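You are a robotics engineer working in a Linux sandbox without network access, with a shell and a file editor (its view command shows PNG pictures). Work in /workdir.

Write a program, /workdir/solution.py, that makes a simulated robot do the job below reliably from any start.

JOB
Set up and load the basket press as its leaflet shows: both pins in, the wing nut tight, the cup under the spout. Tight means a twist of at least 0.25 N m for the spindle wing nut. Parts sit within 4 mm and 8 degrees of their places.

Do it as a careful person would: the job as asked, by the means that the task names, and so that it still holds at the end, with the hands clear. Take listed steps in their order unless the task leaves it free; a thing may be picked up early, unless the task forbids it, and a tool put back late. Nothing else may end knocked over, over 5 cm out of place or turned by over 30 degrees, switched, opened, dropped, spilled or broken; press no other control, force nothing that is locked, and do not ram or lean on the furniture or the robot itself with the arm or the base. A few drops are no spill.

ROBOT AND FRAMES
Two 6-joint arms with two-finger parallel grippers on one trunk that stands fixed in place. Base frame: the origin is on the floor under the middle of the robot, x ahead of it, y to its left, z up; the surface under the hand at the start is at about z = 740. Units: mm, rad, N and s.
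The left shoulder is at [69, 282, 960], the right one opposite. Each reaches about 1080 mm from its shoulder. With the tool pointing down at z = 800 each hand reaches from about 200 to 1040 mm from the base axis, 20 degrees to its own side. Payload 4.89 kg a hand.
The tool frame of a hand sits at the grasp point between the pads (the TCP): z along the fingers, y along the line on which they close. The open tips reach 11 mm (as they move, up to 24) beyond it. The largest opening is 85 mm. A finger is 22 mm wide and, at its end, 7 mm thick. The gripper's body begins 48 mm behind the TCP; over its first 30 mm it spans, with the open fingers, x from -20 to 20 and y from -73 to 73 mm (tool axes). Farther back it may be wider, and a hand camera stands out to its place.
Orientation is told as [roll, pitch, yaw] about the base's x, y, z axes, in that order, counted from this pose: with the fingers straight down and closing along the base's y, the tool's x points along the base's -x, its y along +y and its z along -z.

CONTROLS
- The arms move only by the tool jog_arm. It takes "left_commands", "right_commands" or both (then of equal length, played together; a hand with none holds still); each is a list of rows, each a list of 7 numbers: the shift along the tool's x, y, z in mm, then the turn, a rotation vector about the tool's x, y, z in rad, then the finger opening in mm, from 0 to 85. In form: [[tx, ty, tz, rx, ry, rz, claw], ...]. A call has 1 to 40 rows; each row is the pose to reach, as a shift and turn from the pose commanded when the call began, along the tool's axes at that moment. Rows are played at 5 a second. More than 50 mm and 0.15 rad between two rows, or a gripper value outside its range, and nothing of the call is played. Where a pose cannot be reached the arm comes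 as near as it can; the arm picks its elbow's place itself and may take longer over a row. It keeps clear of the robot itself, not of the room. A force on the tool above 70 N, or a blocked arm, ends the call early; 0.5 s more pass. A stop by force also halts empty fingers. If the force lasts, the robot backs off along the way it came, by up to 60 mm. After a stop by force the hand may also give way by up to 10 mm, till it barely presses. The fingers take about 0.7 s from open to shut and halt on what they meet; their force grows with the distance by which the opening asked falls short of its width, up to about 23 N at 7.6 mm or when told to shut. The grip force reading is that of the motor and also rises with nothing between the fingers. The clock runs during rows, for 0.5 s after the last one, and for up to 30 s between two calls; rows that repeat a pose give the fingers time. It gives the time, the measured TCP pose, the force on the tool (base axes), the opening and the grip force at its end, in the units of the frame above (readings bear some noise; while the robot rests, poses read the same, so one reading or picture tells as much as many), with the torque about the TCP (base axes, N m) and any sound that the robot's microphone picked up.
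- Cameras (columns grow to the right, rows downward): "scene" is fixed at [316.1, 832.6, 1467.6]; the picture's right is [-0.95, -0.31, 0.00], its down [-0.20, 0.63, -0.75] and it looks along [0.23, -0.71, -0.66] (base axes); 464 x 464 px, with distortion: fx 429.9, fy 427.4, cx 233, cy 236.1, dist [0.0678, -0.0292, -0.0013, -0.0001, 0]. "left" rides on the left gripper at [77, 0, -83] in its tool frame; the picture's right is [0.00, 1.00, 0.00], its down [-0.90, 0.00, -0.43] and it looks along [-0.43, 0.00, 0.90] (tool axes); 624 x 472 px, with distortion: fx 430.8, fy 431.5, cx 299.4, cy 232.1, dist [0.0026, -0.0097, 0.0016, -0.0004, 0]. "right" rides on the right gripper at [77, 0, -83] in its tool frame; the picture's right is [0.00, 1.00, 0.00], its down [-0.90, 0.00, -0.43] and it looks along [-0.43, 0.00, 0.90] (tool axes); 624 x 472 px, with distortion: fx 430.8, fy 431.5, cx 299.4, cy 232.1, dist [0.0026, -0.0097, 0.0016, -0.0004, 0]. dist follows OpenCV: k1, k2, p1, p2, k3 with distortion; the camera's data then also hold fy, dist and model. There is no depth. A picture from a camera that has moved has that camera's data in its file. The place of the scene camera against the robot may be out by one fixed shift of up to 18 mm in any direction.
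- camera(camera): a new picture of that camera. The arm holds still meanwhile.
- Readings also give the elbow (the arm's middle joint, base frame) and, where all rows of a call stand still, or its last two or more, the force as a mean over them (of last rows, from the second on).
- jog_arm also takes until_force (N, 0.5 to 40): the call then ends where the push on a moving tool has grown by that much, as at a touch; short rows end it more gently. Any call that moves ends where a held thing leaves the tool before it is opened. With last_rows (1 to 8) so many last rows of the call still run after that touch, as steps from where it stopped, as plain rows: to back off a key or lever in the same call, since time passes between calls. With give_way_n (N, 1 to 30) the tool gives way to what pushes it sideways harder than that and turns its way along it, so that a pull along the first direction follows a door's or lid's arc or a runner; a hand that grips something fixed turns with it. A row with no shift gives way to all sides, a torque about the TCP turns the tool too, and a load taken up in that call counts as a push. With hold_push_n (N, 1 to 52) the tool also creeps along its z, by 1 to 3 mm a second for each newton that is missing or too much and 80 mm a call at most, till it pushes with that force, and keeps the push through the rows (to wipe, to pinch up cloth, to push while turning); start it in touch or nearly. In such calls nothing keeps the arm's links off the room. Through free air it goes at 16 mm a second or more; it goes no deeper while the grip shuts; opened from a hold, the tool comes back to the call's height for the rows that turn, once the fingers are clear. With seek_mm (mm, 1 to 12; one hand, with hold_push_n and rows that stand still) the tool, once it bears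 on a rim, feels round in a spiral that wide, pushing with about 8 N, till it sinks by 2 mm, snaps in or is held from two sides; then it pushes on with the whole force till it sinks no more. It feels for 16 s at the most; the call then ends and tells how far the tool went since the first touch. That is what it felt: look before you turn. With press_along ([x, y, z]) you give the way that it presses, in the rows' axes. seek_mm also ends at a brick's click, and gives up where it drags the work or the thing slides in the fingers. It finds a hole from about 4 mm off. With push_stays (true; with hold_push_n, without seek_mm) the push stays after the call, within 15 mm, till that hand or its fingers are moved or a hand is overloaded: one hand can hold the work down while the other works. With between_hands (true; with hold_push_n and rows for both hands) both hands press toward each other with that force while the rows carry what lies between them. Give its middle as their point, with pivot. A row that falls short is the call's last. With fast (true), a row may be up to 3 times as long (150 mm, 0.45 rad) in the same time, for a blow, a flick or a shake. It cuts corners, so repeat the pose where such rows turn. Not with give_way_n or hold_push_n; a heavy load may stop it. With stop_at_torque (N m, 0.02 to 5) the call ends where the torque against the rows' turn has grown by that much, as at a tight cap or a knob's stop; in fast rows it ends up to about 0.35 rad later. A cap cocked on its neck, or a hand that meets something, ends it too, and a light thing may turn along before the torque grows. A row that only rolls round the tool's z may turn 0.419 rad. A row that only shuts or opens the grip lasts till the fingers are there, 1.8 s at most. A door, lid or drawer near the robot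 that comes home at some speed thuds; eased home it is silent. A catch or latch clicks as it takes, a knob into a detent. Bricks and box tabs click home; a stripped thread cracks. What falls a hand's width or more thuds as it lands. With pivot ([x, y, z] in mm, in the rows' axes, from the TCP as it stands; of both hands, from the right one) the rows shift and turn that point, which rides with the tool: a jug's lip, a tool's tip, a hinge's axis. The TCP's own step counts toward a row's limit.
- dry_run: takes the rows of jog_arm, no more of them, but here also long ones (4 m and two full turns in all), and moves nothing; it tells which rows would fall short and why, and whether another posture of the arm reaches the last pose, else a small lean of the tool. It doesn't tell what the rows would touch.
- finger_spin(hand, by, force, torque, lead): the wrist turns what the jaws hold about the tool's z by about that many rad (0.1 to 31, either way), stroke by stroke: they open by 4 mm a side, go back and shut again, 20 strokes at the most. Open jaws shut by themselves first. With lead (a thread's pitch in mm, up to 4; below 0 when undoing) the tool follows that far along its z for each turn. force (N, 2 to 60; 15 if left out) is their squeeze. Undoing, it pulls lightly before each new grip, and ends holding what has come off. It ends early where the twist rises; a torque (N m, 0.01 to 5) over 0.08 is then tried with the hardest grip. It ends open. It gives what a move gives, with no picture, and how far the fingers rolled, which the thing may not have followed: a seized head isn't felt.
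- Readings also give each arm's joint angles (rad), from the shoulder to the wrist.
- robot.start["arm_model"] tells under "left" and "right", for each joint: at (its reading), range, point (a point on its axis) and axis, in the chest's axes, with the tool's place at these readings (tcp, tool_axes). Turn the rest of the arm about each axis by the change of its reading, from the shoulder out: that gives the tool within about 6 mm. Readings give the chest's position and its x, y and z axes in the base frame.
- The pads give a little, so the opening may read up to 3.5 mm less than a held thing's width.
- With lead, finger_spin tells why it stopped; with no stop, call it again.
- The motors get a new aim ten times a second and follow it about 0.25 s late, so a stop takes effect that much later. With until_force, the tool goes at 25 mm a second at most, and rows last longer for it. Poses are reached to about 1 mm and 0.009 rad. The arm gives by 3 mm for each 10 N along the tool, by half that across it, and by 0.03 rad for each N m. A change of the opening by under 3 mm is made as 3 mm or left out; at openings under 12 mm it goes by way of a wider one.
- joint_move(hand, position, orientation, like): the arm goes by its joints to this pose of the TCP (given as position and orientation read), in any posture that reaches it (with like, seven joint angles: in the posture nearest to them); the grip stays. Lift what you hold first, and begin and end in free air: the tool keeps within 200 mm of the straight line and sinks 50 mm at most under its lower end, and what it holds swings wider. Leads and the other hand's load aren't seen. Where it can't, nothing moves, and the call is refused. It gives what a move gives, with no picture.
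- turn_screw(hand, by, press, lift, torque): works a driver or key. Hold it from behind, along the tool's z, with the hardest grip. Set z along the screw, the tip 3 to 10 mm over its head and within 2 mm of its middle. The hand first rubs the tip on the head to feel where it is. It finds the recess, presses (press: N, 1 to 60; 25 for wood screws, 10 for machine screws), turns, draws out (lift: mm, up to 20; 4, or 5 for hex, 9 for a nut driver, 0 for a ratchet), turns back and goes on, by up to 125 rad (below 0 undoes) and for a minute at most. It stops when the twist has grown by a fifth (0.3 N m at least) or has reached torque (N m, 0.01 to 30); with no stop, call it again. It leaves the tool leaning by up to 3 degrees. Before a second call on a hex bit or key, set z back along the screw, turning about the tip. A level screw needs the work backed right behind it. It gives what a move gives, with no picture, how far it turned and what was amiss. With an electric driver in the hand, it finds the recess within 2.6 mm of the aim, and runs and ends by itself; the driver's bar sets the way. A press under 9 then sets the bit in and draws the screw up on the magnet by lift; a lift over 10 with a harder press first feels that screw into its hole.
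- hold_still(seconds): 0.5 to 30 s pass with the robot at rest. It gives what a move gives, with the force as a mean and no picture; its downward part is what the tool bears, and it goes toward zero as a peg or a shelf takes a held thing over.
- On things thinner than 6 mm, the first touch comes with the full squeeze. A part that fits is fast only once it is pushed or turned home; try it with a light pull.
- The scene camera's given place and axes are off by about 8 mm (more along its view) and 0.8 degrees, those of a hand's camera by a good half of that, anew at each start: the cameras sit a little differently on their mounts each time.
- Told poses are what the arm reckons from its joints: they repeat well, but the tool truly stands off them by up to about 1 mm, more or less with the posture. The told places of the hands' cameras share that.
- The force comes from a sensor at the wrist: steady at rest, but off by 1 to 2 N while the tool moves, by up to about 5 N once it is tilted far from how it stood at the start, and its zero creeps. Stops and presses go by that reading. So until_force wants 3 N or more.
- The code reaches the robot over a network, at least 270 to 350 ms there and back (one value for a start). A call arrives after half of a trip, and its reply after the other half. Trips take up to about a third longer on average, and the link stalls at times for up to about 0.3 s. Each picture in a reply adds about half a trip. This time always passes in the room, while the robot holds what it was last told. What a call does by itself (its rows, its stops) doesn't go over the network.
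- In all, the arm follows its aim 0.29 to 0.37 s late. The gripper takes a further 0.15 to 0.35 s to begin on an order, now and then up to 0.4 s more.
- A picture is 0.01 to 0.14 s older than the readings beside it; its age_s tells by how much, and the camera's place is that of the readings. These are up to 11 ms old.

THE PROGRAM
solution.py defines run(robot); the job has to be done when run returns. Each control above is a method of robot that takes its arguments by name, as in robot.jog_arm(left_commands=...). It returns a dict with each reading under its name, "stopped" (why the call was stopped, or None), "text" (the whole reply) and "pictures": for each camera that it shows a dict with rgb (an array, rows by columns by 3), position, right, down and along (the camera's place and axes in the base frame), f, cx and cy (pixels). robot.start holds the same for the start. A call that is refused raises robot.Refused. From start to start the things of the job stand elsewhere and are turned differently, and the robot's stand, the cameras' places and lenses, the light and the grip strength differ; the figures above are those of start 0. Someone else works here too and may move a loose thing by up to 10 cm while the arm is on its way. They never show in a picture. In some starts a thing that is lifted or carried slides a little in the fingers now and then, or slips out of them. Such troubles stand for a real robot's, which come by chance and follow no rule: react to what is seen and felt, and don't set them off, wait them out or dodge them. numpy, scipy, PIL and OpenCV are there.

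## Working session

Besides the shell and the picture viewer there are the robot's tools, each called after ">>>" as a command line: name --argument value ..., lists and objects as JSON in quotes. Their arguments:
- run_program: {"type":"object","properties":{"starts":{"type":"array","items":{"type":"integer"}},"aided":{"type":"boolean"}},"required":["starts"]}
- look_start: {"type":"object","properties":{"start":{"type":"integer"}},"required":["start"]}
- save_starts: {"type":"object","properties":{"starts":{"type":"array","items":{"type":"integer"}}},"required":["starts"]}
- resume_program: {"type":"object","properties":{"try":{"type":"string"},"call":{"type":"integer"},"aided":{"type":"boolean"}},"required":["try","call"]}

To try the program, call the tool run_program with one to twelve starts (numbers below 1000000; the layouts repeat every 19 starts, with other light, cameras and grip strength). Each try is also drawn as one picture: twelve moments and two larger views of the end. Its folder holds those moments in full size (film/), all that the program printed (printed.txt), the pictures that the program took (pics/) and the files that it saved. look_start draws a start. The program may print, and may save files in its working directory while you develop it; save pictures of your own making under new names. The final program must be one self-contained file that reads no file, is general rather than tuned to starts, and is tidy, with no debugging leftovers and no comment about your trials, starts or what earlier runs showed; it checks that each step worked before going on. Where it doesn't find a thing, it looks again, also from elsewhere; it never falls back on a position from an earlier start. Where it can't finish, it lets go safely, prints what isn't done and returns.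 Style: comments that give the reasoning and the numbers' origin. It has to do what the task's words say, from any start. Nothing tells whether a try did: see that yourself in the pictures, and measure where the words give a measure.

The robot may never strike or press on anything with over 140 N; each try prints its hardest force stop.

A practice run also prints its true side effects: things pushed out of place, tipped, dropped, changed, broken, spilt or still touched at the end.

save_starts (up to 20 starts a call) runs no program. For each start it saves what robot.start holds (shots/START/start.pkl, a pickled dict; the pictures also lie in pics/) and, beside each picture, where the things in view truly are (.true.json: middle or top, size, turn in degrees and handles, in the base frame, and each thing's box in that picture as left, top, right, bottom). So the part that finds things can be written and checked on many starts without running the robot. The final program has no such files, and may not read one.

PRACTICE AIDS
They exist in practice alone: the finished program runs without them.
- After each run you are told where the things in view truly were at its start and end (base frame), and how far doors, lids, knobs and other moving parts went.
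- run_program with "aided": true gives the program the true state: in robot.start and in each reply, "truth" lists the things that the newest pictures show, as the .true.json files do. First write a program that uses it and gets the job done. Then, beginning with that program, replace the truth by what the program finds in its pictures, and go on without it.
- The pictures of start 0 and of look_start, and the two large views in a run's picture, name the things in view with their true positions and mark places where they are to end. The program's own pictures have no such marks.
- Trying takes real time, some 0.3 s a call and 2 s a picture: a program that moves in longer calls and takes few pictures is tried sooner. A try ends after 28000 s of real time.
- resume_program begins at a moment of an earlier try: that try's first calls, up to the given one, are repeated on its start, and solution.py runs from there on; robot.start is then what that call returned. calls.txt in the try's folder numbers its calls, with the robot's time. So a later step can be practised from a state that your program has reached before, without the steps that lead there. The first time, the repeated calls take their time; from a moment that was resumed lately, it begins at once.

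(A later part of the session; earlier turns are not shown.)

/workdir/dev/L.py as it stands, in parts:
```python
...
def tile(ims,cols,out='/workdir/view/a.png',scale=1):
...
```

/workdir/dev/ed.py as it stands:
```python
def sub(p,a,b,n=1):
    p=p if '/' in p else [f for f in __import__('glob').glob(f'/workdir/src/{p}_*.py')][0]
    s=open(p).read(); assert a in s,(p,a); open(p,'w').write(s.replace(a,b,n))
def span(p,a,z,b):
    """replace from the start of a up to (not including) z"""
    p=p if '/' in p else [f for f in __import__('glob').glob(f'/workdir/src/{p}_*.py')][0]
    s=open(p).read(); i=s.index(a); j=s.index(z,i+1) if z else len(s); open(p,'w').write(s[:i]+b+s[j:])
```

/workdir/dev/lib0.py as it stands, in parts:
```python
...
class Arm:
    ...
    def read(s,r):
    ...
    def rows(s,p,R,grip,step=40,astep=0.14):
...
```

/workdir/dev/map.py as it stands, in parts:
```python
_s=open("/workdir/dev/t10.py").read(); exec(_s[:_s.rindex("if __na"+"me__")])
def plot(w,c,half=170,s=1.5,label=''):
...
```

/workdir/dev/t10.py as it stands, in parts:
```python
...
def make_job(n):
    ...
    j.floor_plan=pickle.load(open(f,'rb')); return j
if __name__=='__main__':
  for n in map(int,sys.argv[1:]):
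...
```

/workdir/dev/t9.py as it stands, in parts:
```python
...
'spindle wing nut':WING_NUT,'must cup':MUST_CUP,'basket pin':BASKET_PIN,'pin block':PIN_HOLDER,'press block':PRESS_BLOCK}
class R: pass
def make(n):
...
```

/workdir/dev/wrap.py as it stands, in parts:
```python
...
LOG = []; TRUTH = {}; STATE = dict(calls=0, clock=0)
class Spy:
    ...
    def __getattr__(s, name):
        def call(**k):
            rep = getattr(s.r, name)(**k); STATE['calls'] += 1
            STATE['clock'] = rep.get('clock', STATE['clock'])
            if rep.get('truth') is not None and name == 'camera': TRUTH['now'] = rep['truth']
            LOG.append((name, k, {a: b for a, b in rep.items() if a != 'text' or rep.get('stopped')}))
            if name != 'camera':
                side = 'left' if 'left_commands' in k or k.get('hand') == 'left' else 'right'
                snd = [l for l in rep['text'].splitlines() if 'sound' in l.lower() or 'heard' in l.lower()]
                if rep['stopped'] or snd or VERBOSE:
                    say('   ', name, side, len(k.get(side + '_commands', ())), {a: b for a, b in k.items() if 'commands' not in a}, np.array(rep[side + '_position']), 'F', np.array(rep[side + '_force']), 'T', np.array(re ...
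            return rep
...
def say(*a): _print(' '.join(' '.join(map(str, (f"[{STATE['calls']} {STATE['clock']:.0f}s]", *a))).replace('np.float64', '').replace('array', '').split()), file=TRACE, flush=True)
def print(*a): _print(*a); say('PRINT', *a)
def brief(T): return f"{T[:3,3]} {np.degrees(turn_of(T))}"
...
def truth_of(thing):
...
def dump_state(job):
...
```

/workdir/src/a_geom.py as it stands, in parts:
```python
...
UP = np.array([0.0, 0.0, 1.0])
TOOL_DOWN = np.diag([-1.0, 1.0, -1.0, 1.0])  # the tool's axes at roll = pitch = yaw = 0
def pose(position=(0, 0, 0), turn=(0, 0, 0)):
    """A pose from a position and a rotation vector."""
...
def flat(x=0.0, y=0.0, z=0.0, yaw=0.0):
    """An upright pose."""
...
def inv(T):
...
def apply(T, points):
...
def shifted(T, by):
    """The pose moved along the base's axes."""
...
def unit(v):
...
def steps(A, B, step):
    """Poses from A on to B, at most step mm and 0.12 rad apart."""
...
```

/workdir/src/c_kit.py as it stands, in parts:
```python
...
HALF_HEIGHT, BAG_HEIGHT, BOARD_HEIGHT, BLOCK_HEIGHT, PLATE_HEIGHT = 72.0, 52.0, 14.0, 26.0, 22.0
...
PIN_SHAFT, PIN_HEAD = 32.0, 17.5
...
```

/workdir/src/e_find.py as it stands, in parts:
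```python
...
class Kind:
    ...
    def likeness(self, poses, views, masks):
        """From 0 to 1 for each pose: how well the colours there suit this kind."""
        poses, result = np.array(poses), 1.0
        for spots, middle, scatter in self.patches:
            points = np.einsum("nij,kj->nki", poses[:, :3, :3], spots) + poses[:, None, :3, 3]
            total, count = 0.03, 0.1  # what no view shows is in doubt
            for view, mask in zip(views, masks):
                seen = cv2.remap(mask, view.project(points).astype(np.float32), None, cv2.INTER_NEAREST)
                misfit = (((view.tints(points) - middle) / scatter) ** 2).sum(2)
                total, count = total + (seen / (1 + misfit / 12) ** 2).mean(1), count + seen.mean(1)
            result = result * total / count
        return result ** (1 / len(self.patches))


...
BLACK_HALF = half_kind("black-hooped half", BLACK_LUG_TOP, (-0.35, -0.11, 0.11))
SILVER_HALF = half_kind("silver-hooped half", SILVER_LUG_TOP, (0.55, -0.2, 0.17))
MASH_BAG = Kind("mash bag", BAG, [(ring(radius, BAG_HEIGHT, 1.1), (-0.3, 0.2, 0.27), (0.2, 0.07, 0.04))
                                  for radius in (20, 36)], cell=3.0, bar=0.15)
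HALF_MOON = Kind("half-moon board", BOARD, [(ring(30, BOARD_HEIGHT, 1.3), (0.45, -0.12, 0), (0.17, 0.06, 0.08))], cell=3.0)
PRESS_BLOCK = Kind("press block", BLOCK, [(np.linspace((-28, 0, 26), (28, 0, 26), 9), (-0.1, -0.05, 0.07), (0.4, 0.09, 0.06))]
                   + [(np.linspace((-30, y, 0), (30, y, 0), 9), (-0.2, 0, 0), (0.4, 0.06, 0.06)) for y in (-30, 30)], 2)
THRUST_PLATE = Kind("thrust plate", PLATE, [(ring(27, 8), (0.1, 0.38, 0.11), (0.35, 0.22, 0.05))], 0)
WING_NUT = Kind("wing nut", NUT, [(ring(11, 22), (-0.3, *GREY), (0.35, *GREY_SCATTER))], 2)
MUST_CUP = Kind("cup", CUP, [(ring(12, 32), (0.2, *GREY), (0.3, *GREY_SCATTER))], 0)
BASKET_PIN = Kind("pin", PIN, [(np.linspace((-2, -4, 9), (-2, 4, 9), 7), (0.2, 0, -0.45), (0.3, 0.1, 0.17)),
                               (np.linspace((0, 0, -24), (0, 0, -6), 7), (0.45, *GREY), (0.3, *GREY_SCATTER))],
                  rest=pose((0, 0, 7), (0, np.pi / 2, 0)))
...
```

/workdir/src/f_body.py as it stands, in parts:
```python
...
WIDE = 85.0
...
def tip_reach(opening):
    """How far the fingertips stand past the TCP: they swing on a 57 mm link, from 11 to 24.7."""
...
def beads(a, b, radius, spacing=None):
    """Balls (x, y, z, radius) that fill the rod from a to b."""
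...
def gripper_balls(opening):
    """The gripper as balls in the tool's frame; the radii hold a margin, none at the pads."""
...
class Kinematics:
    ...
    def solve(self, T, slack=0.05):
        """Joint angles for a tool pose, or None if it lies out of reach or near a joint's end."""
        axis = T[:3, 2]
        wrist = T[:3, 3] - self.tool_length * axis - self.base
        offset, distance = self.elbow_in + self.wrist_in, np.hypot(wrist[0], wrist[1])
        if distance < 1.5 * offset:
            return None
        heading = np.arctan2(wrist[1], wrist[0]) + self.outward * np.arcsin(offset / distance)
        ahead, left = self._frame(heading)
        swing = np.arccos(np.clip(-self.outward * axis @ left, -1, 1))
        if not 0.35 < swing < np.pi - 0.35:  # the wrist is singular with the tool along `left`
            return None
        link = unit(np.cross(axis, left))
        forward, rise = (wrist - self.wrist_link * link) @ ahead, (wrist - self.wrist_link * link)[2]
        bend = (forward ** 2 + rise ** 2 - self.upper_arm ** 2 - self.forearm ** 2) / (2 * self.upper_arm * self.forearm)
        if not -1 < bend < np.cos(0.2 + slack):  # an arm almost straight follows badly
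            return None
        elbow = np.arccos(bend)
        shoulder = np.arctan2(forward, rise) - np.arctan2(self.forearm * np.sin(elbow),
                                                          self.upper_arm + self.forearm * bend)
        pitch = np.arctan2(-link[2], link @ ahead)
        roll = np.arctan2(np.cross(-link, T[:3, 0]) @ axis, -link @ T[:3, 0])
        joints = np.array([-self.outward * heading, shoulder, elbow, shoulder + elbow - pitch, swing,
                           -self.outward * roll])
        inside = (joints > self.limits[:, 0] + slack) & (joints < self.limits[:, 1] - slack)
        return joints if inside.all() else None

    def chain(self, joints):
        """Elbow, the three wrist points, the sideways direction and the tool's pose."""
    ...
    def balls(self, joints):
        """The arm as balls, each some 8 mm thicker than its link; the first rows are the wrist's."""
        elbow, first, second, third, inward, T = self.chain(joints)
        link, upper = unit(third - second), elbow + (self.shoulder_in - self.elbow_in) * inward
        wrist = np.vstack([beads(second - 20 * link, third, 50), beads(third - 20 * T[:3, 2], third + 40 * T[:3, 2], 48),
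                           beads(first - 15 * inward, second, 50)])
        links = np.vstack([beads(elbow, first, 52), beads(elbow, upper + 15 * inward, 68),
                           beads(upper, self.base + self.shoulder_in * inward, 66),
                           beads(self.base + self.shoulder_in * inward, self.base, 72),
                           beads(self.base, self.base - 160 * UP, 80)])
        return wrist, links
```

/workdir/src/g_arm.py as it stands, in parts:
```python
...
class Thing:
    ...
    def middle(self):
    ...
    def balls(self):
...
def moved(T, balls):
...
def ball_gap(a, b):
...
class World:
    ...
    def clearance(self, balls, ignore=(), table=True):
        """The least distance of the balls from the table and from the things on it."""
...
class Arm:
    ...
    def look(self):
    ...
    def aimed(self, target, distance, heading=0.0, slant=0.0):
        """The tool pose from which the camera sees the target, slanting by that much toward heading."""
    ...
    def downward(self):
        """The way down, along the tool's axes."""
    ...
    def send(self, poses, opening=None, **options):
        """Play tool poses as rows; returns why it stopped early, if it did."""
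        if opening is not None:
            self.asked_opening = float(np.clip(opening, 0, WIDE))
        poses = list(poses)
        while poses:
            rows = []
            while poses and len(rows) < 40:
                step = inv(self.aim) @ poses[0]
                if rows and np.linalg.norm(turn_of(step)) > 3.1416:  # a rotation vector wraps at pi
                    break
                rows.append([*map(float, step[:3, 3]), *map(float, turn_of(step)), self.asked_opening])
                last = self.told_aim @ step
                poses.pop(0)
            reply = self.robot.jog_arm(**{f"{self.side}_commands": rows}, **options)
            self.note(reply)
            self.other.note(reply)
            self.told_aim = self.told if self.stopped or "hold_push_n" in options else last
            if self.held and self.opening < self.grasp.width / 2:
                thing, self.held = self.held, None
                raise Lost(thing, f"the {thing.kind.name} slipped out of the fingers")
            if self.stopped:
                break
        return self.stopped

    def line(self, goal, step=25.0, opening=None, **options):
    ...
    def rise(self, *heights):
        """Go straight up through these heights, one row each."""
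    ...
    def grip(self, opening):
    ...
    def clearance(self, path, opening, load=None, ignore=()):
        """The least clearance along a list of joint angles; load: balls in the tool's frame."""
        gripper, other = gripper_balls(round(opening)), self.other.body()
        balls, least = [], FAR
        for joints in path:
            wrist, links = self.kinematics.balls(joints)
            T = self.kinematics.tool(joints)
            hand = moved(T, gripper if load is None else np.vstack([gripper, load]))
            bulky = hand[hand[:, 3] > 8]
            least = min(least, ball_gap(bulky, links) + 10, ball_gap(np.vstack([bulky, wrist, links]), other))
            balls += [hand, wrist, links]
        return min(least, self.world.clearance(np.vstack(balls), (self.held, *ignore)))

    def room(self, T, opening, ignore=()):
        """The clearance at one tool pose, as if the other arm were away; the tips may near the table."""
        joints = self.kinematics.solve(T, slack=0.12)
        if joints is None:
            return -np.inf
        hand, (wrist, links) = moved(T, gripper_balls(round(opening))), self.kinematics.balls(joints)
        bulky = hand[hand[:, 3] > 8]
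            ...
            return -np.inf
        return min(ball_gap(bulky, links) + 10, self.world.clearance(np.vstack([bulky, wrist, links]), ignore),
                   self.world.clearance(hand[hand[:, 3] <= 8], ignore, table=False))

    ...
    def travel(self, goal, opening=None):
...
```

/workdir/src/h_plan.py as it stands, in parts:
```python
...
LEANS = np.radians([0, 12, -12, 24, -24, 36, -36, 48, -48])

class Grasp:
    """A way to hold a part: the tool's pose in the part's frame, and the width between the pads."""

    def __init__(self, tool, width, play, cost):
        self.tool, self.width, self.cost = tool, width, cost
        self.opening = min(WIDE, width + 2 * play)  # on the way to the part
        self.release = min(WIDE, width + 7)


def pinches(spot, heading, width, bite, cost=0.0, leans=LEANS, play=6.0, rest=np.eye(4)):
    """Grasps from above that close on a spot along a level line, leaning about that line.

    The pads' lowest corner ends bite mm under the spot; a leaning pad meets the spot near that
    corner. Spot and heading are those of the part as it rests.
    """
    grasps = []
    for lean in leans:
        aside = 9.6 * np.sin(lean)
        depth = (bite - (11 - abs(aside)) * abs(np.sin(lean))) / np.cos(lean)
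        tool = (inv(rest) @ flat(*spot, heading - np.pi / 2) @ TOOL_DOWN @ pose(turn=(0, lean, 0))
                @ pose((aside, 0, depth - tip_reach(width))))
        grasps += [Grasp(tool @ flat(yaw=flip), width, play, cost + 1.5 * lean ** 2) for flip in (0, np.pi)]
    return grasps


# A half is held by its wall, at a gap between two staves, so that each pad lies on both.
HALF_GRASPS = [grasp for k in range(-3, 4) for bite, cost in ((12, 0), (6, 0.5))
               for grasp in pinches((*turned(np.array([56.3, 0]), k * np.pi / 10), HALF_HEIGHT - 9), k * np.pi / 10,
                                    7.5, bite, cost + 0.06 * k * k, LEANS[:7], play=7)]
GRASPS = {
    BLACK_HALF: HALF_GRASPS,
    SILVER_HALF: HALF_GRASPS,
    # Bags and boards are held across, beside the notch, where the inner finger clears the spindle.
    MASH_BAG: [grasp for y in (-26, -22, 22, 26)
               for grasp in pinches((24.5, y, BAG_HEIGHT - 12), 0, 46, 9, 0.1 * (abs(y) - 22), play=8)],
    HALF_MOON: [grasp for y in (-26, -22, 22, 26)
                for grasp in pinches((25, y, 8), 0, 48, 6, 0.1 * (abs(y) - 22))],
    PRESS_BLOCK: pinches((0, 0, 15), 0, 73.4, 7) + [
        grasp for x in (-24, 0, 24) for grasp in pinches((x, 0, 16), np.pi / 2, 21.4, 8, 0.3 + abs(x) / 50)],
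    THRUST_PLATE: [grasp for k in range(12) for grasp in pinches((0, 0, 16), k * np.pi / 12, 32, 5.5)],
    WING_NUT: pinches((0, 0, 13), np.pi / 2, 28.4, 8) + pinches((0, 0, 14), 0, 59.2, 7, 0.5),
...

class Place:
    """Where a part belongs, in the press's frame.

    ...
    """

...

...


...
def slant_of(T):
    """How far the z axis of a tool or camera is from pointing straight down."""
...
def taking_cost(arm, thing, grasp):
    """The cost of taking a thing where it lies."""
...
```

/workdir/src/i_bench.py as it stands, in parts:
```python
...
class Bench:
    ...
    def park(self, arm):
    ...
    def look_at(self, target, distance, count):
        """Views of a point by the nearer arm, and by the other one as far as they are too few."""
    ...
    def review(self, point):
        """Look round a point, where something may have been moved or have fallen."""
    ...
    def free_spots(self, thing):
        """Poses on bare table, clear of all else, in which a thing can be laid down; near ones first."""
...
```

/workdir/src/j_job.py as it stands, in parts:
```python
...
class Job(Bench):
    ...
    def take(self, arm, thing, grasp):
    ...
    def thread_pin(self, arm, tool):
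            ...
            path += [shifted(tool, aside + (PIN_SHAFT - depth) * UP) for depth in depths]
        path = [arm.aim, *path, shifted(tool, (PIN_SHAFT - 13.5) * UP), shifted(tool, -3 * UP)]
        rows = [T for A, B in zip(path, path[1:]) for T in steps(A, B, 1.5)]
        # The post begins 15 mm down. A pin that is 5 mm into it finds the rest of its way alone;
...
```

```bash
cd /workdir; cp -r src /tmp/src_016; cat > /tmp/e.py <<'E'
exec(open('/workdir/dev/ed.py').read())
# rounding errors must not pile up in the commanded pose
sub('g','''                last = self.told_aim @ step
''','''                last = self.told_aim @ pose(rows[-1][:3], rows[-1][3:6])
''')
sub('f','''        if not 0.35 < swing < np.pi - 0.35:  # the wrist is singular with the tool along `left`
''','''        # Pointing inward the wrist is singular; folded outward, the hand meets the forearm at 2.6.
        if not 0.4 + slack < swing < 2.45 - slack:
''')
sub('f','''                           beads(first - 15 * inward, second, 50)])
        links = np.vstack([beads(elbow, first, 52), ''','''                           beads(first, second, 50)])
        links = np.vstack([beads(elbow, first, 50), beads(first - 20 * inward, first, 52), ''')
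sub('g','''ball_gap(bulky, links) + 10, ball_gap(np.vstack''','''ball_gap(bulky, links), ball_gap(np.vstack''')
sub('g','''        return min(ball_gap(bulky, links) + 10, self.world''','''        return min(ball_gap(bulky, links) - 10, self.world''')
span('h','class Grasp:','class Place:','''class Grasp:
    """A way to hold a part: the tool's pose in the part's frame, and the width between the pads."""

    def __init__(self, tool, width, play, cost):
        self.tool, self.width, self.cost = tool, width, cost
        self.opening = min(WIDE, width + 2 * play)  # on the way to the part
        self.release = min(self.opening, width + 7)


def pinches(spot, axis, width, bite, cost=0.0, leans=LEANS, play=6.0, down=-UP):
    """Grasps from above that close on a spot along an axis, leaning about that axis.

    The pads' lowest corner ends bite mm under the spot; a leaning pad meets the spot near that
    corner. Spot, axis and the way down are given in the part's frame.
    """
    frame = pose(spot)
    across = unit(np.cross(axis, down))
    frame[:3, :3] = np.c_[across, axis, np.cross(across, axis)]
    grasps = []
    for lean in leans:
        aside = 9.6 * np.sin(lean)
        depth = (bite - (11 - abs(aside)) * abs(np.sin(lean))) / np.cos(lean)
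        tool = frame @ pose(turn=(0, lean, 0)) @ pose((aside, 0, depth - tip_reach(width)))
        grasps += [Grasp(tool @ flat(yaw=flip), width, play, cost + 1.5 * lean ** 2) for flip in (0, np.pi)]
    return grasps


def level(heading):
    return np.array([np.cos(heading), np.sin(heading), 0])


X, Y = level(0), level(np.pi / 2)
ROUND = [level(k * np.pi / 12) for k in range(12)]
STAVE_GAPS = {k: level(k * np.pi / 10) for k in range(-4, 5)}

# The grasps with which upright parts go into the press.
# A half is held by its wall, at a gap between two staves, so that each pad lies on both.
HALF_GRASPS = [grasp for k in range(-3, 4) for bite, cost in ((12, 0), (6, 0.5))
               for grasp in pinches(56.3 * STAVE_GAPS[k] + (HALF_HEIGHT - 9) * UP, STAVE_GAPS[k],
                                    7.5, bite, cost + 0.06 * k * k, LEANS[:7], play=7)]
GRASPS = {
    BLACK_HALF: HALF_GRASPS,
    SILVER_HALF: HALF_GRASPS,
    # Bags and boards are held across, beside the notch, where the inner finger clears the spindle.
    MASH_BAG: [grasp for y in (-26, -22, 22, 26)
               for grasp in pinches((24.5, y, BAG_HEIGHT - 12), X, 46, 9, 0.1 * (abs(y) - 22), play=8)],
    HALF_MOON: [grasp for y in (-26, -22, 22, 26) for grasp in pinches((25, y, 8), X, 48, 6, 0.1 * (abs(y) - 22))],
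    PRESS_BLOCK: pinches((0, 0, 15), X, 73.4, 7) + [
        grasp for x in (-24, 0, 24) for grasp in pinches((x, 0, 16), Y, 21.4, 8, 0.3 + abs(x) / 50)],
    THRUST_PLATE: [grasp for axis in ROUND for grasp in pinches((0, 0, 16), axis, 32, 5.5)],
    WING_NUT: pinches((0, 0, 13), Y, 28.4, 8) + pinches((0, 0, 14), X, 59.2, 7, 0.5),
    MUST_CUP: [grasp for axis in ROUND for grasp in pinches((0, 0, 30), axis, 47, 8)],
    # A pin lies flat and has to stand: the hand's leans before and after add up to a right angle.
    BASKET_PIN: pinches((0, 0, 10), Y, 14, 5.5, down=X,
                        leans=np.radians([0, 10, -10, 20, -20, 27, -27, 34, -34, 45, -45, 54, -54])),
}

# All the lines on which a part can be pinched at all, as (spot, axis, width): for one that is
# hemmed in or has fallen over.
HALF_LINES = ([(56.3 * axis + z * UP, axis, 7.5) for axis in STAVE_GAPS.values() for z in (7, 36, 65)]
              + [(56.3 * axis + 36 * UP, UP, 71.6) for axis in STAVE_GAPS.values()])
LINES = {
    BLACK_HALF: HALF_LINES,
    SILVER_HALF: HALF_LINES,
    MASH_BAG: [((24.5, y, z), X, 48) for y in (-22, 0, 22) for z in (13, 26, 39)]
    + [((x, y, 26), UP, BAG_HEIGHT) for x, y in ((16, 0), (34, 0), (22, -25), (22, 25))],
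    HALF_MOON: [((25, y, 7), level(turn), 50) for y in (-12, 0, 12) for turn in (-0.3, 0, 0.3)]
    + [((x, y, 7), UP, BOARD_HEIGHT) for x, y in ((17, 0), (40, 0), (12, -30), (12, 30))],
    PRESS_BLOCK: [((0, 0, 13), X, 73.4)] + [((x, 0, 13), axis, width) for x in (-28, 0, 28)
                                            for axis, width in ((Y, 21.4), (UP, BLOCK_HEIGHT))],
    THRUST_PLATE: [((0, 0, z), axis, width) for axis in ROUND for z, width in ((16, 32), (4.5, 67.8))]
    + [(side * 28 * axis + 4 * UP, UP, 8.2) for axis in ROUND[::2] for side in (-1, 1)],
    WING_NUT: [((0, 0, 11), axis, 28.4) for axis in ROUND[4:9]] + [((0, 0, 14), X, 59.2), ((0, 0, 11), UP, 22)]
    + [((x, 0, 14), Y, 7.6) for x in (-27, 27)],
    MUST_CUP: [((0, 0, z), axis, width) for axis in ROUND for z, width in ((12, 44), (30, 47))] + [((0, 0, 21), UP, 41.5)],
    BASKET_PIN: [((0, 0, z), level(np.pi / 2 + turn), width) for turn in (-0.2, 0, 0.2)
                 for z, width in ((22, 14), (10, 14), (-2, 14), (-14, 5.8), (-26, 5.8))]
    + [((0, y, -7), UP, PIN_SHAFT + PIN_HEAD) for y in (-6, 0, 6)],
}


def spare_grasps(thing, table):
    """Grasps on all of a thing's lines that are level enough as it lies now."""
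    down, grasps = -thing.pose[2, :3], []
    for (spot, axis, width), play in itertools.product(LINES[thing.kind], (5.5, 3.2)):
        slope = abs(down @ axis)
        # The lower finger's outer edge stays 1.3 mm over the table.
        room = apply(thing.pose, spot)[2] - table - 1.3 - (width / 2 + play + 7) * slope
        for bite in {min(room, 9.0), min(room, 4.0)}:
            if slope < 0.6 and bite > 1.5:
                grasps += pinches(spot, axis, width, bite, 0.1 * (15 - bite - play) + slope, play=play, down=down)
    return grasps


''')
E
python /tmp/e.py
cat > dev/t11.py <<'E'
_s=open("/workdir/dev/t10.py").read(); exec(_s[:_s.rindex("if __na"+"me__")])
def stage(n,k):
    j=make_job(n); P=j.world.press.pose
    for pl in j.places[:k]:
        t=[t for t in j.world.things if t.kind is pl.kind and not t.place][0]; t.place=pl; pl.thing=t; t.pose=P@pl.pose
    return j
def parts(arm,T,opening,ignore=()):
    q=arm.kinematics.solve(T,0.12)
    if q is None: return 'noIK'
    h=moved(T,gripper_balls(round(opening))); w,l=arm.kinematics.balls(q); b=h[h[:,3]>8]; W=arm.world
    return dict(tab=h[:,2].min()-740,self=ball_gap(b,l),hand=W.clearance(b,ignore),wrist=W.clearance(w,ignore),links=W.clearance(l,ignore),fing=W.clearance(h[h[:,3]<=8],ignore,table=False))
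if __name__=='__main__':
  for n,k,c in ((1,2,(751,-79)),(17,2,(741,-26)),(6,2,(680,-109)),(14,2,(548,-293)),(18,2,(685,-320)),(5,2,(925,-478)),(12,11,(944,-166)),(2,6,(1047,39)),(2,6,(979,-188))):
    j=stage(n,k); t=min((t for t in j.world.things if t.kind and not t.place),key=lambda t:np.hypot(*(t.middle[:2]-c))); t0=time.time()
    G=spare_grasps(t,740)+GRASPS[t.kind]
    R=sorted(((g.cost+taking_cost(a,t,g),i,a.side) for a in j.arms for i,g in enumerate(G)))
    print(n,t.kind.name,len(G),'feasible',sum(r[0]<np.inf for r in R),[(round(r[0],1),G[r[1]].width,G[r[1]].opening,r[2],round(np.degrees(slant_of(t.pose@G[r[1]].tool)))) for r in R[:3]],round(time.time()-t0))
    if R[0][0]==np.inf:
        B=sorted(((a.room(t.pose@g.tool,g.opening),i,a.side,a) for a in j.arms for i,g in enumerate(G)),key=lambda x:-x[0])
        for b in B[:3]:
            g=G[b[1]]; T=t.pose@g.tool; print('   ',b[:3],g.width,round(np.degrees(slant_of(T))),parts(b[3],T,g.opening),[round(b[3].room(U,o,(t,)),1) for U,o in ((T@flat(z=-55),g.opening),(T@flat(z=-85),85),(shifted(T,100*UP),g.width))])
E
python dev/t11.py
```

```text
1 pin 962 feasible 42 [(np.float64(1.5), 5.8, 16.8, 'right', 17), (np.float64(1.6), 5.8, 16.8, 'right', 0), (np.float64(1.7), 5.8, 16.8, 'right', 0)] 3Traceback (most recent call last):
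  File "/workdir/dev/t11.py", line 14, in <module>
    j=stage(n,k); t=min((t for t in j.world.things if t.kind and not t.place),key=lambda t:np.hypot(*(t.middle[:2]-c))); t0=time.time()
  File "/workdir/dev/t11.py", line 3, in stage
    j=make_job(n); P=j.world.press.pose
  File "<string>", line 3, in make_job
  File "<string>", line 8, in make
TypeError: 'list' object is not callable
```

```bash
cd /workdir; sed -i 's/class R: pass/class RR: pass/; s/r=R();/r=RR();/' dev/t9.py; python dev/t11.py 2>&1 | sed 's/np.float64//g; s/np.float32//g'
```

```text
1 pin 962 feasible 42 [((1.5), 5.8, 16.8, 'right', 17), ((1.6), 5.8, 16.8, 'right', 0), ((1.7), 5.8, 16.8, 'right', 0)] 3
17 pin 962 feasible 56 [((4.2), 14, 20.4, 'left', 24), ((4.2), 14, 20.4, 'right', 24), ((4.5), 14, 20.4, 'left', 24)] 4
6 pin 962 feasible 36 [((4.0), 49.5, 60.5, 'left', 24), ((4.1), 49.5, 60.5, 'left', 24), ((4.3), 49.5, 60.5, 'left', 24)] 3
14 pin 962 feasible 154 [((1.3), 5.8, 16.8, 'right', 24), ((1.3), 5.8, 16.8, 'left', 24), ((1.3), 5.8, 16.8, 'right', 36)] 3
18 pin 962 feasible 60 [((0.8), 14, 25.0, 'right', 12), ((0.9), 14, 25.0, 'right', 12), ((1.0), 14, 25.0, 'right', 12)] 3
5 pin 962 feasible 0 [((inf), 14, 25.0, 'left', 11), ((inf), 14, 25.0, 'right', 11), ((inf), 14, 25.0, 'left', 11)] 1
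    ((-10.385814666748047), 558, 'right') 14 11 {'tab': (1.5553576833804073), 'self': (66.9360933079127), 'hand': (27.07085549346423), 'wrist': 40.0, 'links': (-10.385814666748047), 'fing': (3.25)} [(23.0), -inf, 40.0]
    ((-10.385814666748047), 559, 'right') 14 11 {'tab': (1.5553576833804073), 'self': (66.9360933079127), 'hand': (27.07085549346423), 'wrist': 40.0, 'links': (-10.385814666748047), 'fing': (3.25)} [(23.0), -inf, 40.0]
    ((-10.572122573852539), 540, 'right') 14 11 {'tab': (1.7674239634800415), 'self': (66.93642162328311), 'hand': (27.011904108156465), 'wrist': 40.0, 'links': (-10.572122573852539), 'fing': (5.460082530975342)} [(23.0), -inf, 40.0]
12 wing nut 612 feasible 17 [((2.0), 28.4, 39.4, 'right', 12), ((2.5), 7.6, 18.6, 'right', 12), ((2.5), 7.6, 18.6, 'right', 12)] 1
2 half-moon board 720 feasible 0 [((inf), 50, 61.0, 'left', 0), ((inf), 50, 61.0, 'right', 0), ((inf), 50, 61.0, 'left', 0)] 0
    (-inf, 0, 'left') 50 0 noIK [-inf, -inf, -inf]
    (-inf, 1, 'left') 50 0 noIK [-inf, -inf, -inf]
    (-inf, 2, 'left') 50 12 noIK [-inf, -inf, -inf]
2 half-moon board 720 feasible 0 [((inf), 50, 61.0, 'left', 0), ((inf), 50, 61.0, 'right', 0), ((inf), 50, 61.0, 'left', 0)] 0
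    ((-2.403008473229008), 150, 'right') 50 24 {'tab': (5.161120637533372), 'self': (59.62071444706842), 'hand': (24.458799670724012), 'wrist': (21.34568000954593), 'links': (-2.403008473229008), 'fing': (1.0059584215872752)} [40.0, 40.0, (39.9)]
    ((-2.403008473229008), 151, 'right') 50 24 {'tab': (5.161120637533372), 'self': (59.62071444706842), 'hand': (10.364292150888033), 'wrist': (21.34568000954593), 'links': (-2.403008473229008), 'fing': (1.0059584215872752)} [(29.4), (27.2), (39.9)]
    ((-2.403008473229008), 186, 'right') 50 24 {'tab': (4.101264989390302), 'self': (59.62071444706842), 'hand': (23.159931045972797), 'wrist': (21.34568000954593), 'links': (-2.403008473229008), 'fing': (-0.9505288629420647)} [40.0, 40.0, (39.9)]
```

```bash
cd /workdir; cat > /tmp/a.py <<'E'
_s=open("/workdir/dev/map.py").read(); exec(_s[:_s.rindex("if __na"+"me__")])
ims=[]
for n in (2,5):
    w,arms=make(n); ims.append(plot(w,(650,-50),half=700,s=0.5,label=str(n)))
    print(n,[(t.kind.name if t.kind else 'x',t.middle.round().tolist()) for t in w.things], arms[1].kinematics.base)
for n in (2,5): ims.append(cv2.resize(cv2.imread(f'/workdir/shots/{n}/pics/000_scene.png'),(700,700)))
tile(ims,2)
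E
python /tmp/a.py
```

```text
2 [('x', [792.0, -59.0, 838.0]), ('black-hooped half', [709.0, -287.0, 776.0]), ('silver-hooped half', [808.0, -275.0, 776.0]), ('pin', [908.0, 146.0, 747.0]), ('mash bag', [886.0, -267.0, 766.0]), ('half-moon board', [979.0, -188.0, 747.0]), ('press block', [730.0, 85.0, 753.0]), ('pin', [798.0, 295.0, 747.0]), ('mash bag', [965.0, -405.0, 766.0]), ('half-moon board', [1047.0, 39.0, 747.0]), ('press block', [780.0, 185.0, 753.0]), ('thrust plate', [1030.0, 178.0, 751.0]), ('cup', [755.0, -425.0, 761.0]), ('wing nut', [597.0, 312.0, 751.0]), ('x', [539.0, -58.0, 872.0]), ('pin block', [685.0, 255.0, 751.0]), ('x', [829.0, 560.0, 872.0])] [  59.9 -420.1  960. ]
5 [('x', [807.0, -40.0, 838.0]), ('black-hooped half', [902.0, 182.0, 776.0]), ('silver-hooped half', [804.0, 161.0, 776.0]), ('pin', [925.0, -478.0, 747.0]), ('mash bag', [662.0, 130.0, 766.0]), ('half-moon board', [638.0, -33.0, 747.0]), ('press block', [753.0, -264.0, 753.0]), ('pin', [851.0, -191.0, 747.0]), ('mash bag', [719.0, 272.0, 766.0]), ('half-moon board', [625.0, -339.0, 747.0]), ('press block', [641.0, -194.0, 753.0]), ('thrust plate', [826.0, -375.0, 751.0]), ('cup', [642.0, 270.0, 761.0]), ('wing nut', [814.0, -258.0, 751.0]), ('x', [1060.0, -81.0, 872.0]), ('pin block', [915.0, -355.0, 751.0]), ('x', [771.0, -660.0, 872.0])] [  59.92 -419.91  960.2 ]
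```

View /workdir/view/a.png

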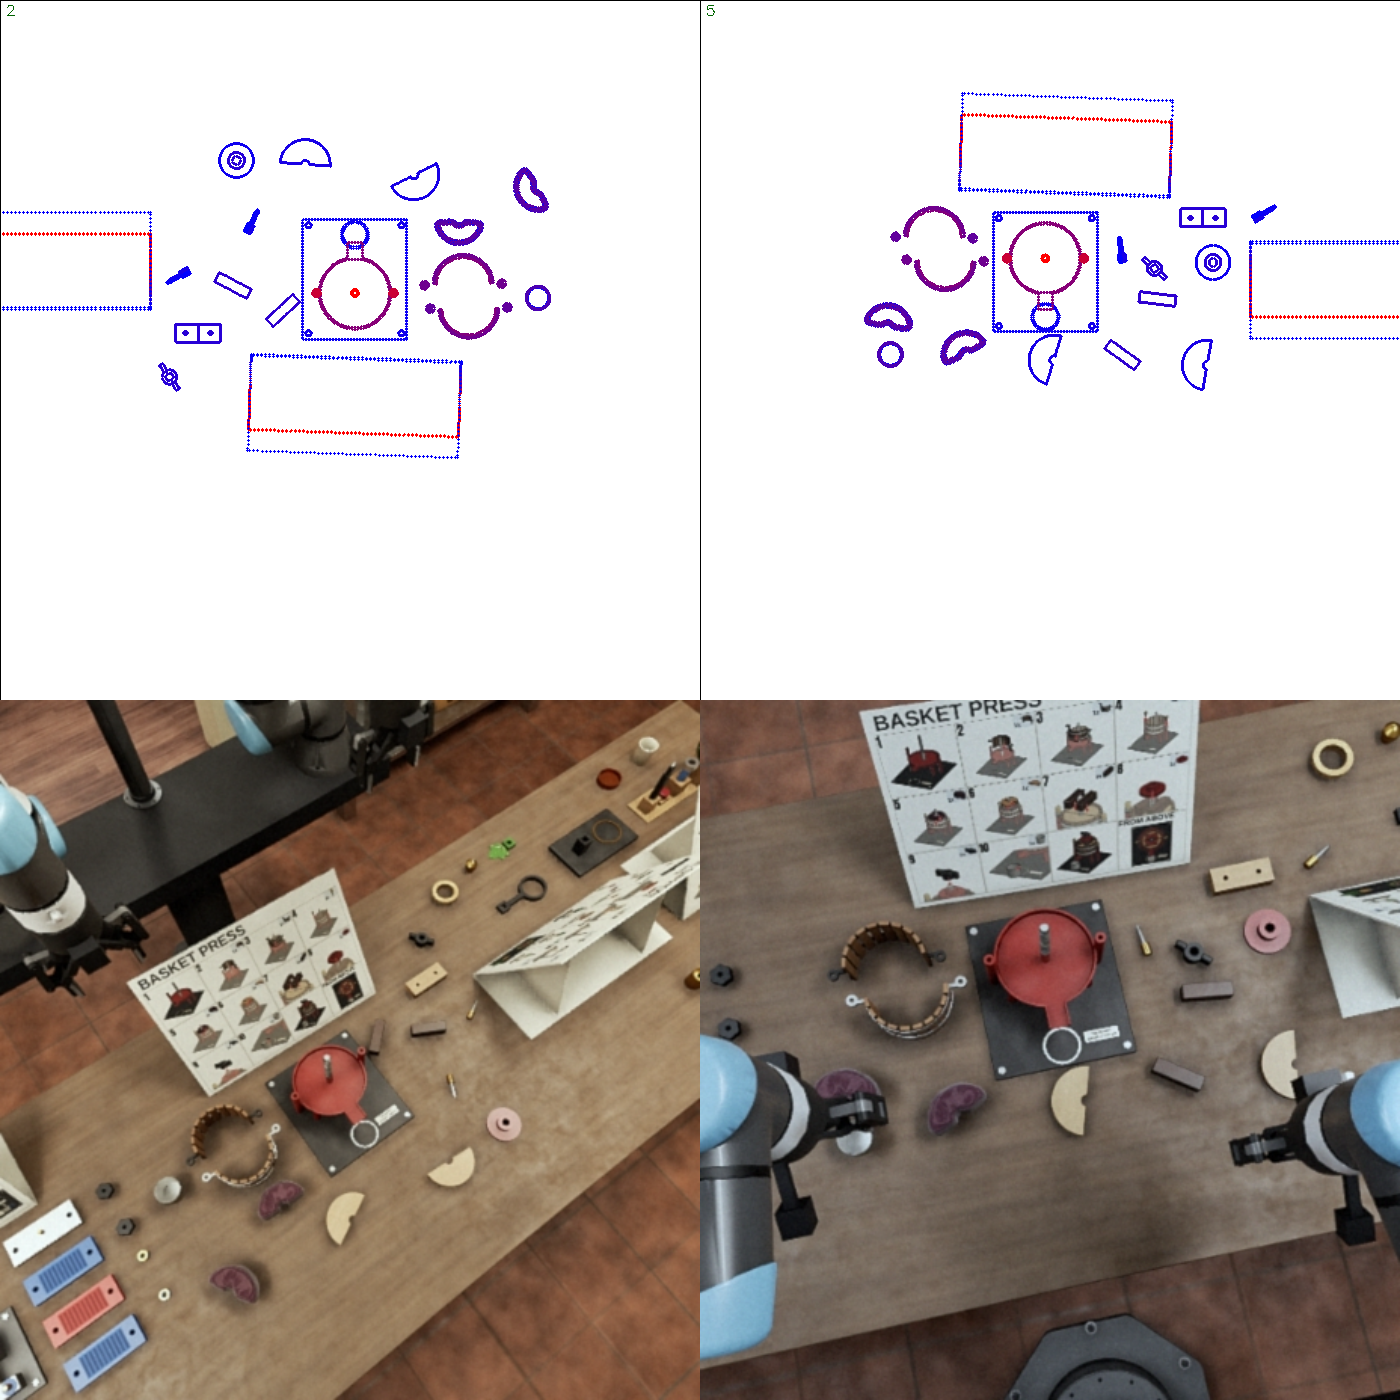

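```bash
cd /workdir; cat > /tmp/e.py <<'E'
exec(open('/workdir/dev/ed.py').read())
sub('j',"shifted(tool, -3 * UP)]\n        rows","shifted(tool, -8 * UP)]\n        rows")
E
python /tmp/e.py
cat > dev/x_drop.py <<'E'

_real_fill = Job.fill
RNG = []
def x_fill(job, place):
    k = job.places.index(place); w = job.world; L, R = job.arms
    if not RNG: RNG.append(np.random.default_rng(int(abs(L.lens.offset[0, 3]) * 1e5)))
    rng = RNG[0]; loaded = w.press.pose[1, 3] > 80
    if k == 0:
        try:
            job.park(L); R.travel(flat(760, -150, 1050) @ TOOL_DOWN, WIDE)
            e, f = R.kinematics.chain(R.joints)[:2]
            for T in (L.aimed((e + 3 * f) / 4, 480, -1.3, 1.0), L.aimed((e + 3 * f) / 4, 520, -1.0, 0.7)):
                try: L.travel(T, WIDE); L.look(); say('ARMPIC')
                except Trouble as t: say('no armpic', t)
            job.park(L)
            for rows in ([[0, 0, 10, 0, 0, 0, 85]], [[-200, 0, 0, 0, 0, 0, 85], [-600, 0, 0, 0, 0, 0, 85]], [[0, 0, 0, 1.3, 0, 0, 85]], [[0, 0, 0, -1.3, 0, 0, 85]]):
                r = R.robot.r.dry_run(right_commands=rows); STATE['calls'] += 1; LOG.append(('camera0', {}, {})); say('DRY', r)
        except Trouble as t: say('x', t)
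        # drag test
        try:
            b = min((t for t in w.things if t.kind is HALF_MOON), key=lambda t: -t.middle[0])
            top = apply(b.pose, (24, 0, 14))
            opts = [(a.room(shifted(T, 3 * UP), 0) + a.room(shifted(T, (-30, 0, 3)), 0), a, T) for a in job.arms for h in (-0.6, -0.3, 0, 0.3, 0.6) for f in (0, np.pi)
                    for T in [flat(*top, h) @ TOOL_DOWN @ pose(turn=(0, -0.85, 0)) @ pose((-11, 0, -24.7)) @ flat(yaw=f)] if (T[0, 2] > 0)] or \
                   [(a.room(shifted(T, 3 * UP), 0) + a.room(shifted(T, (-30, 0, 3)), 0), a, T) for a in job.arms for h in (-0.6, -0.3, 0, 0.3, 0.6) for f in (0, np.pi)
                    for T in [flat(*top, h) @ TOOL_DOWN @ pose(turn=(0, 0.85, 0)) @ pose((11, 0, -24.7)) @ flat(yaw=f)]]
            c, a, T = max(opts, key=lambda o: o[0]); say('DRAG', c, a.side, b.middle, brief(T), T[:3, 2])
            job.park(a.other); a.travel(shifted(T, 50 * UP), 0); a.look(); say(truth_of(b))
            say(a.line(shifted(T, -5 * UP), step=4, until_force=4), a.tool[:3, 3] - T[:3, 3], a.force)
            a.send(steps(a.aim, shifted(a.aim, (-30, 0, 0)), 5), hold_push_n=6, press_along=a.downward()); say(a.tool[:3, 3] - T[:3, 3], a.force)
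            a.rise(5, 15, 30, 50); a.look(); say('DRAGGED', truth_of(b)); job.review(b.middle)
        except Trouble as t: say('x', t)
    if loaded and k < 2: return _real_fill(job, place)
    if k in (3, 7): return
    try:
        loose = [t for t in w.things if t.kind is place.kind and not t.place and not hasattr(t, 'dropped')]
        c, arm, g, thing = min(((g.cost + taking_cost(a, t, g), a, g, t) for t in loose for a in job.arms for g in GRASPS[place.kind][:36]), key=lambda o: o[0])
        job.take(arm, thing, g)
        spots = job.free_spots(thing)
        for _ in range(60):
            p = w.press.pose[:3, 3] + np.r_[rng.uniform(-150, 60), rng.uniform(-130, 130), 0] if rng.random() < 0.3 else spots[rng.integers(len(spots))][:3, 3]
            P = pose(p + rng.uniform(130, 260) * UP, level(rng.uniform(0, 7)) * rng.uniform(0.5, 2.2)) @ flat(yaw=rng.uniform(0, 7)) @ pose(-thing.shape.middle)
            T = P @ inv(arm.hold)
            if arm.room(T, WIDE, [thing]) > 20 and slant_of(T) < 1.5 and abs(T[2, 1]) < 0.6 and w.clearance(moved(P, thing.balls()), [thing]) > 20: break
        arm.travel(T); arm.held = None; arm.grip(WIDE); arm.send([arm.aim] * 5)
        w.things.remove(thing); w.unseen = 82
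        pickle.dump(dump_state(job), open(f'drop{k}.pkl', 'wb'))
        views = job.look_at(np.array([*p[:2], w.table]), 400, 3); w.unseen = 0
        thing.pose = pose(p); key = thing.kind.name.split()[-1] if 'hooped' not in thing.kind.name else thing.kind.name.split()[0]
        c = [t for l in LOG[-8:] for t in l[2].get('truth') or [] if key in t['name'] and 'pin block' not in t['name']]
        t = min(c, key=lambda t: np.linalg.norm(p - t['centre'])) if c else None
        say('DROP', k, thing.kind.name, p, t and (t['centre'], t['yaw'], t['tilt']))
        if t: thing.pose = pose(np.array(t['centre']) - thing.shape.middle); thing.dropped = True; thing.margin = 15; w.things.append(thing)
    except (Trouble, ValueError) as t:
        say('x', t)
        for a in job.arms:
            if a.held: a.held = None; a.grip(WIDE)
Job.fill = x_fill
E
sed -i "s/if rep.get('truth') is not None and name == 'camera'/if rep.get('truth') is not None and name == 'camera'/" dev/wrap.py
python dev/build.py --extra dev/x_drop.py
```

```text
(no output)
```

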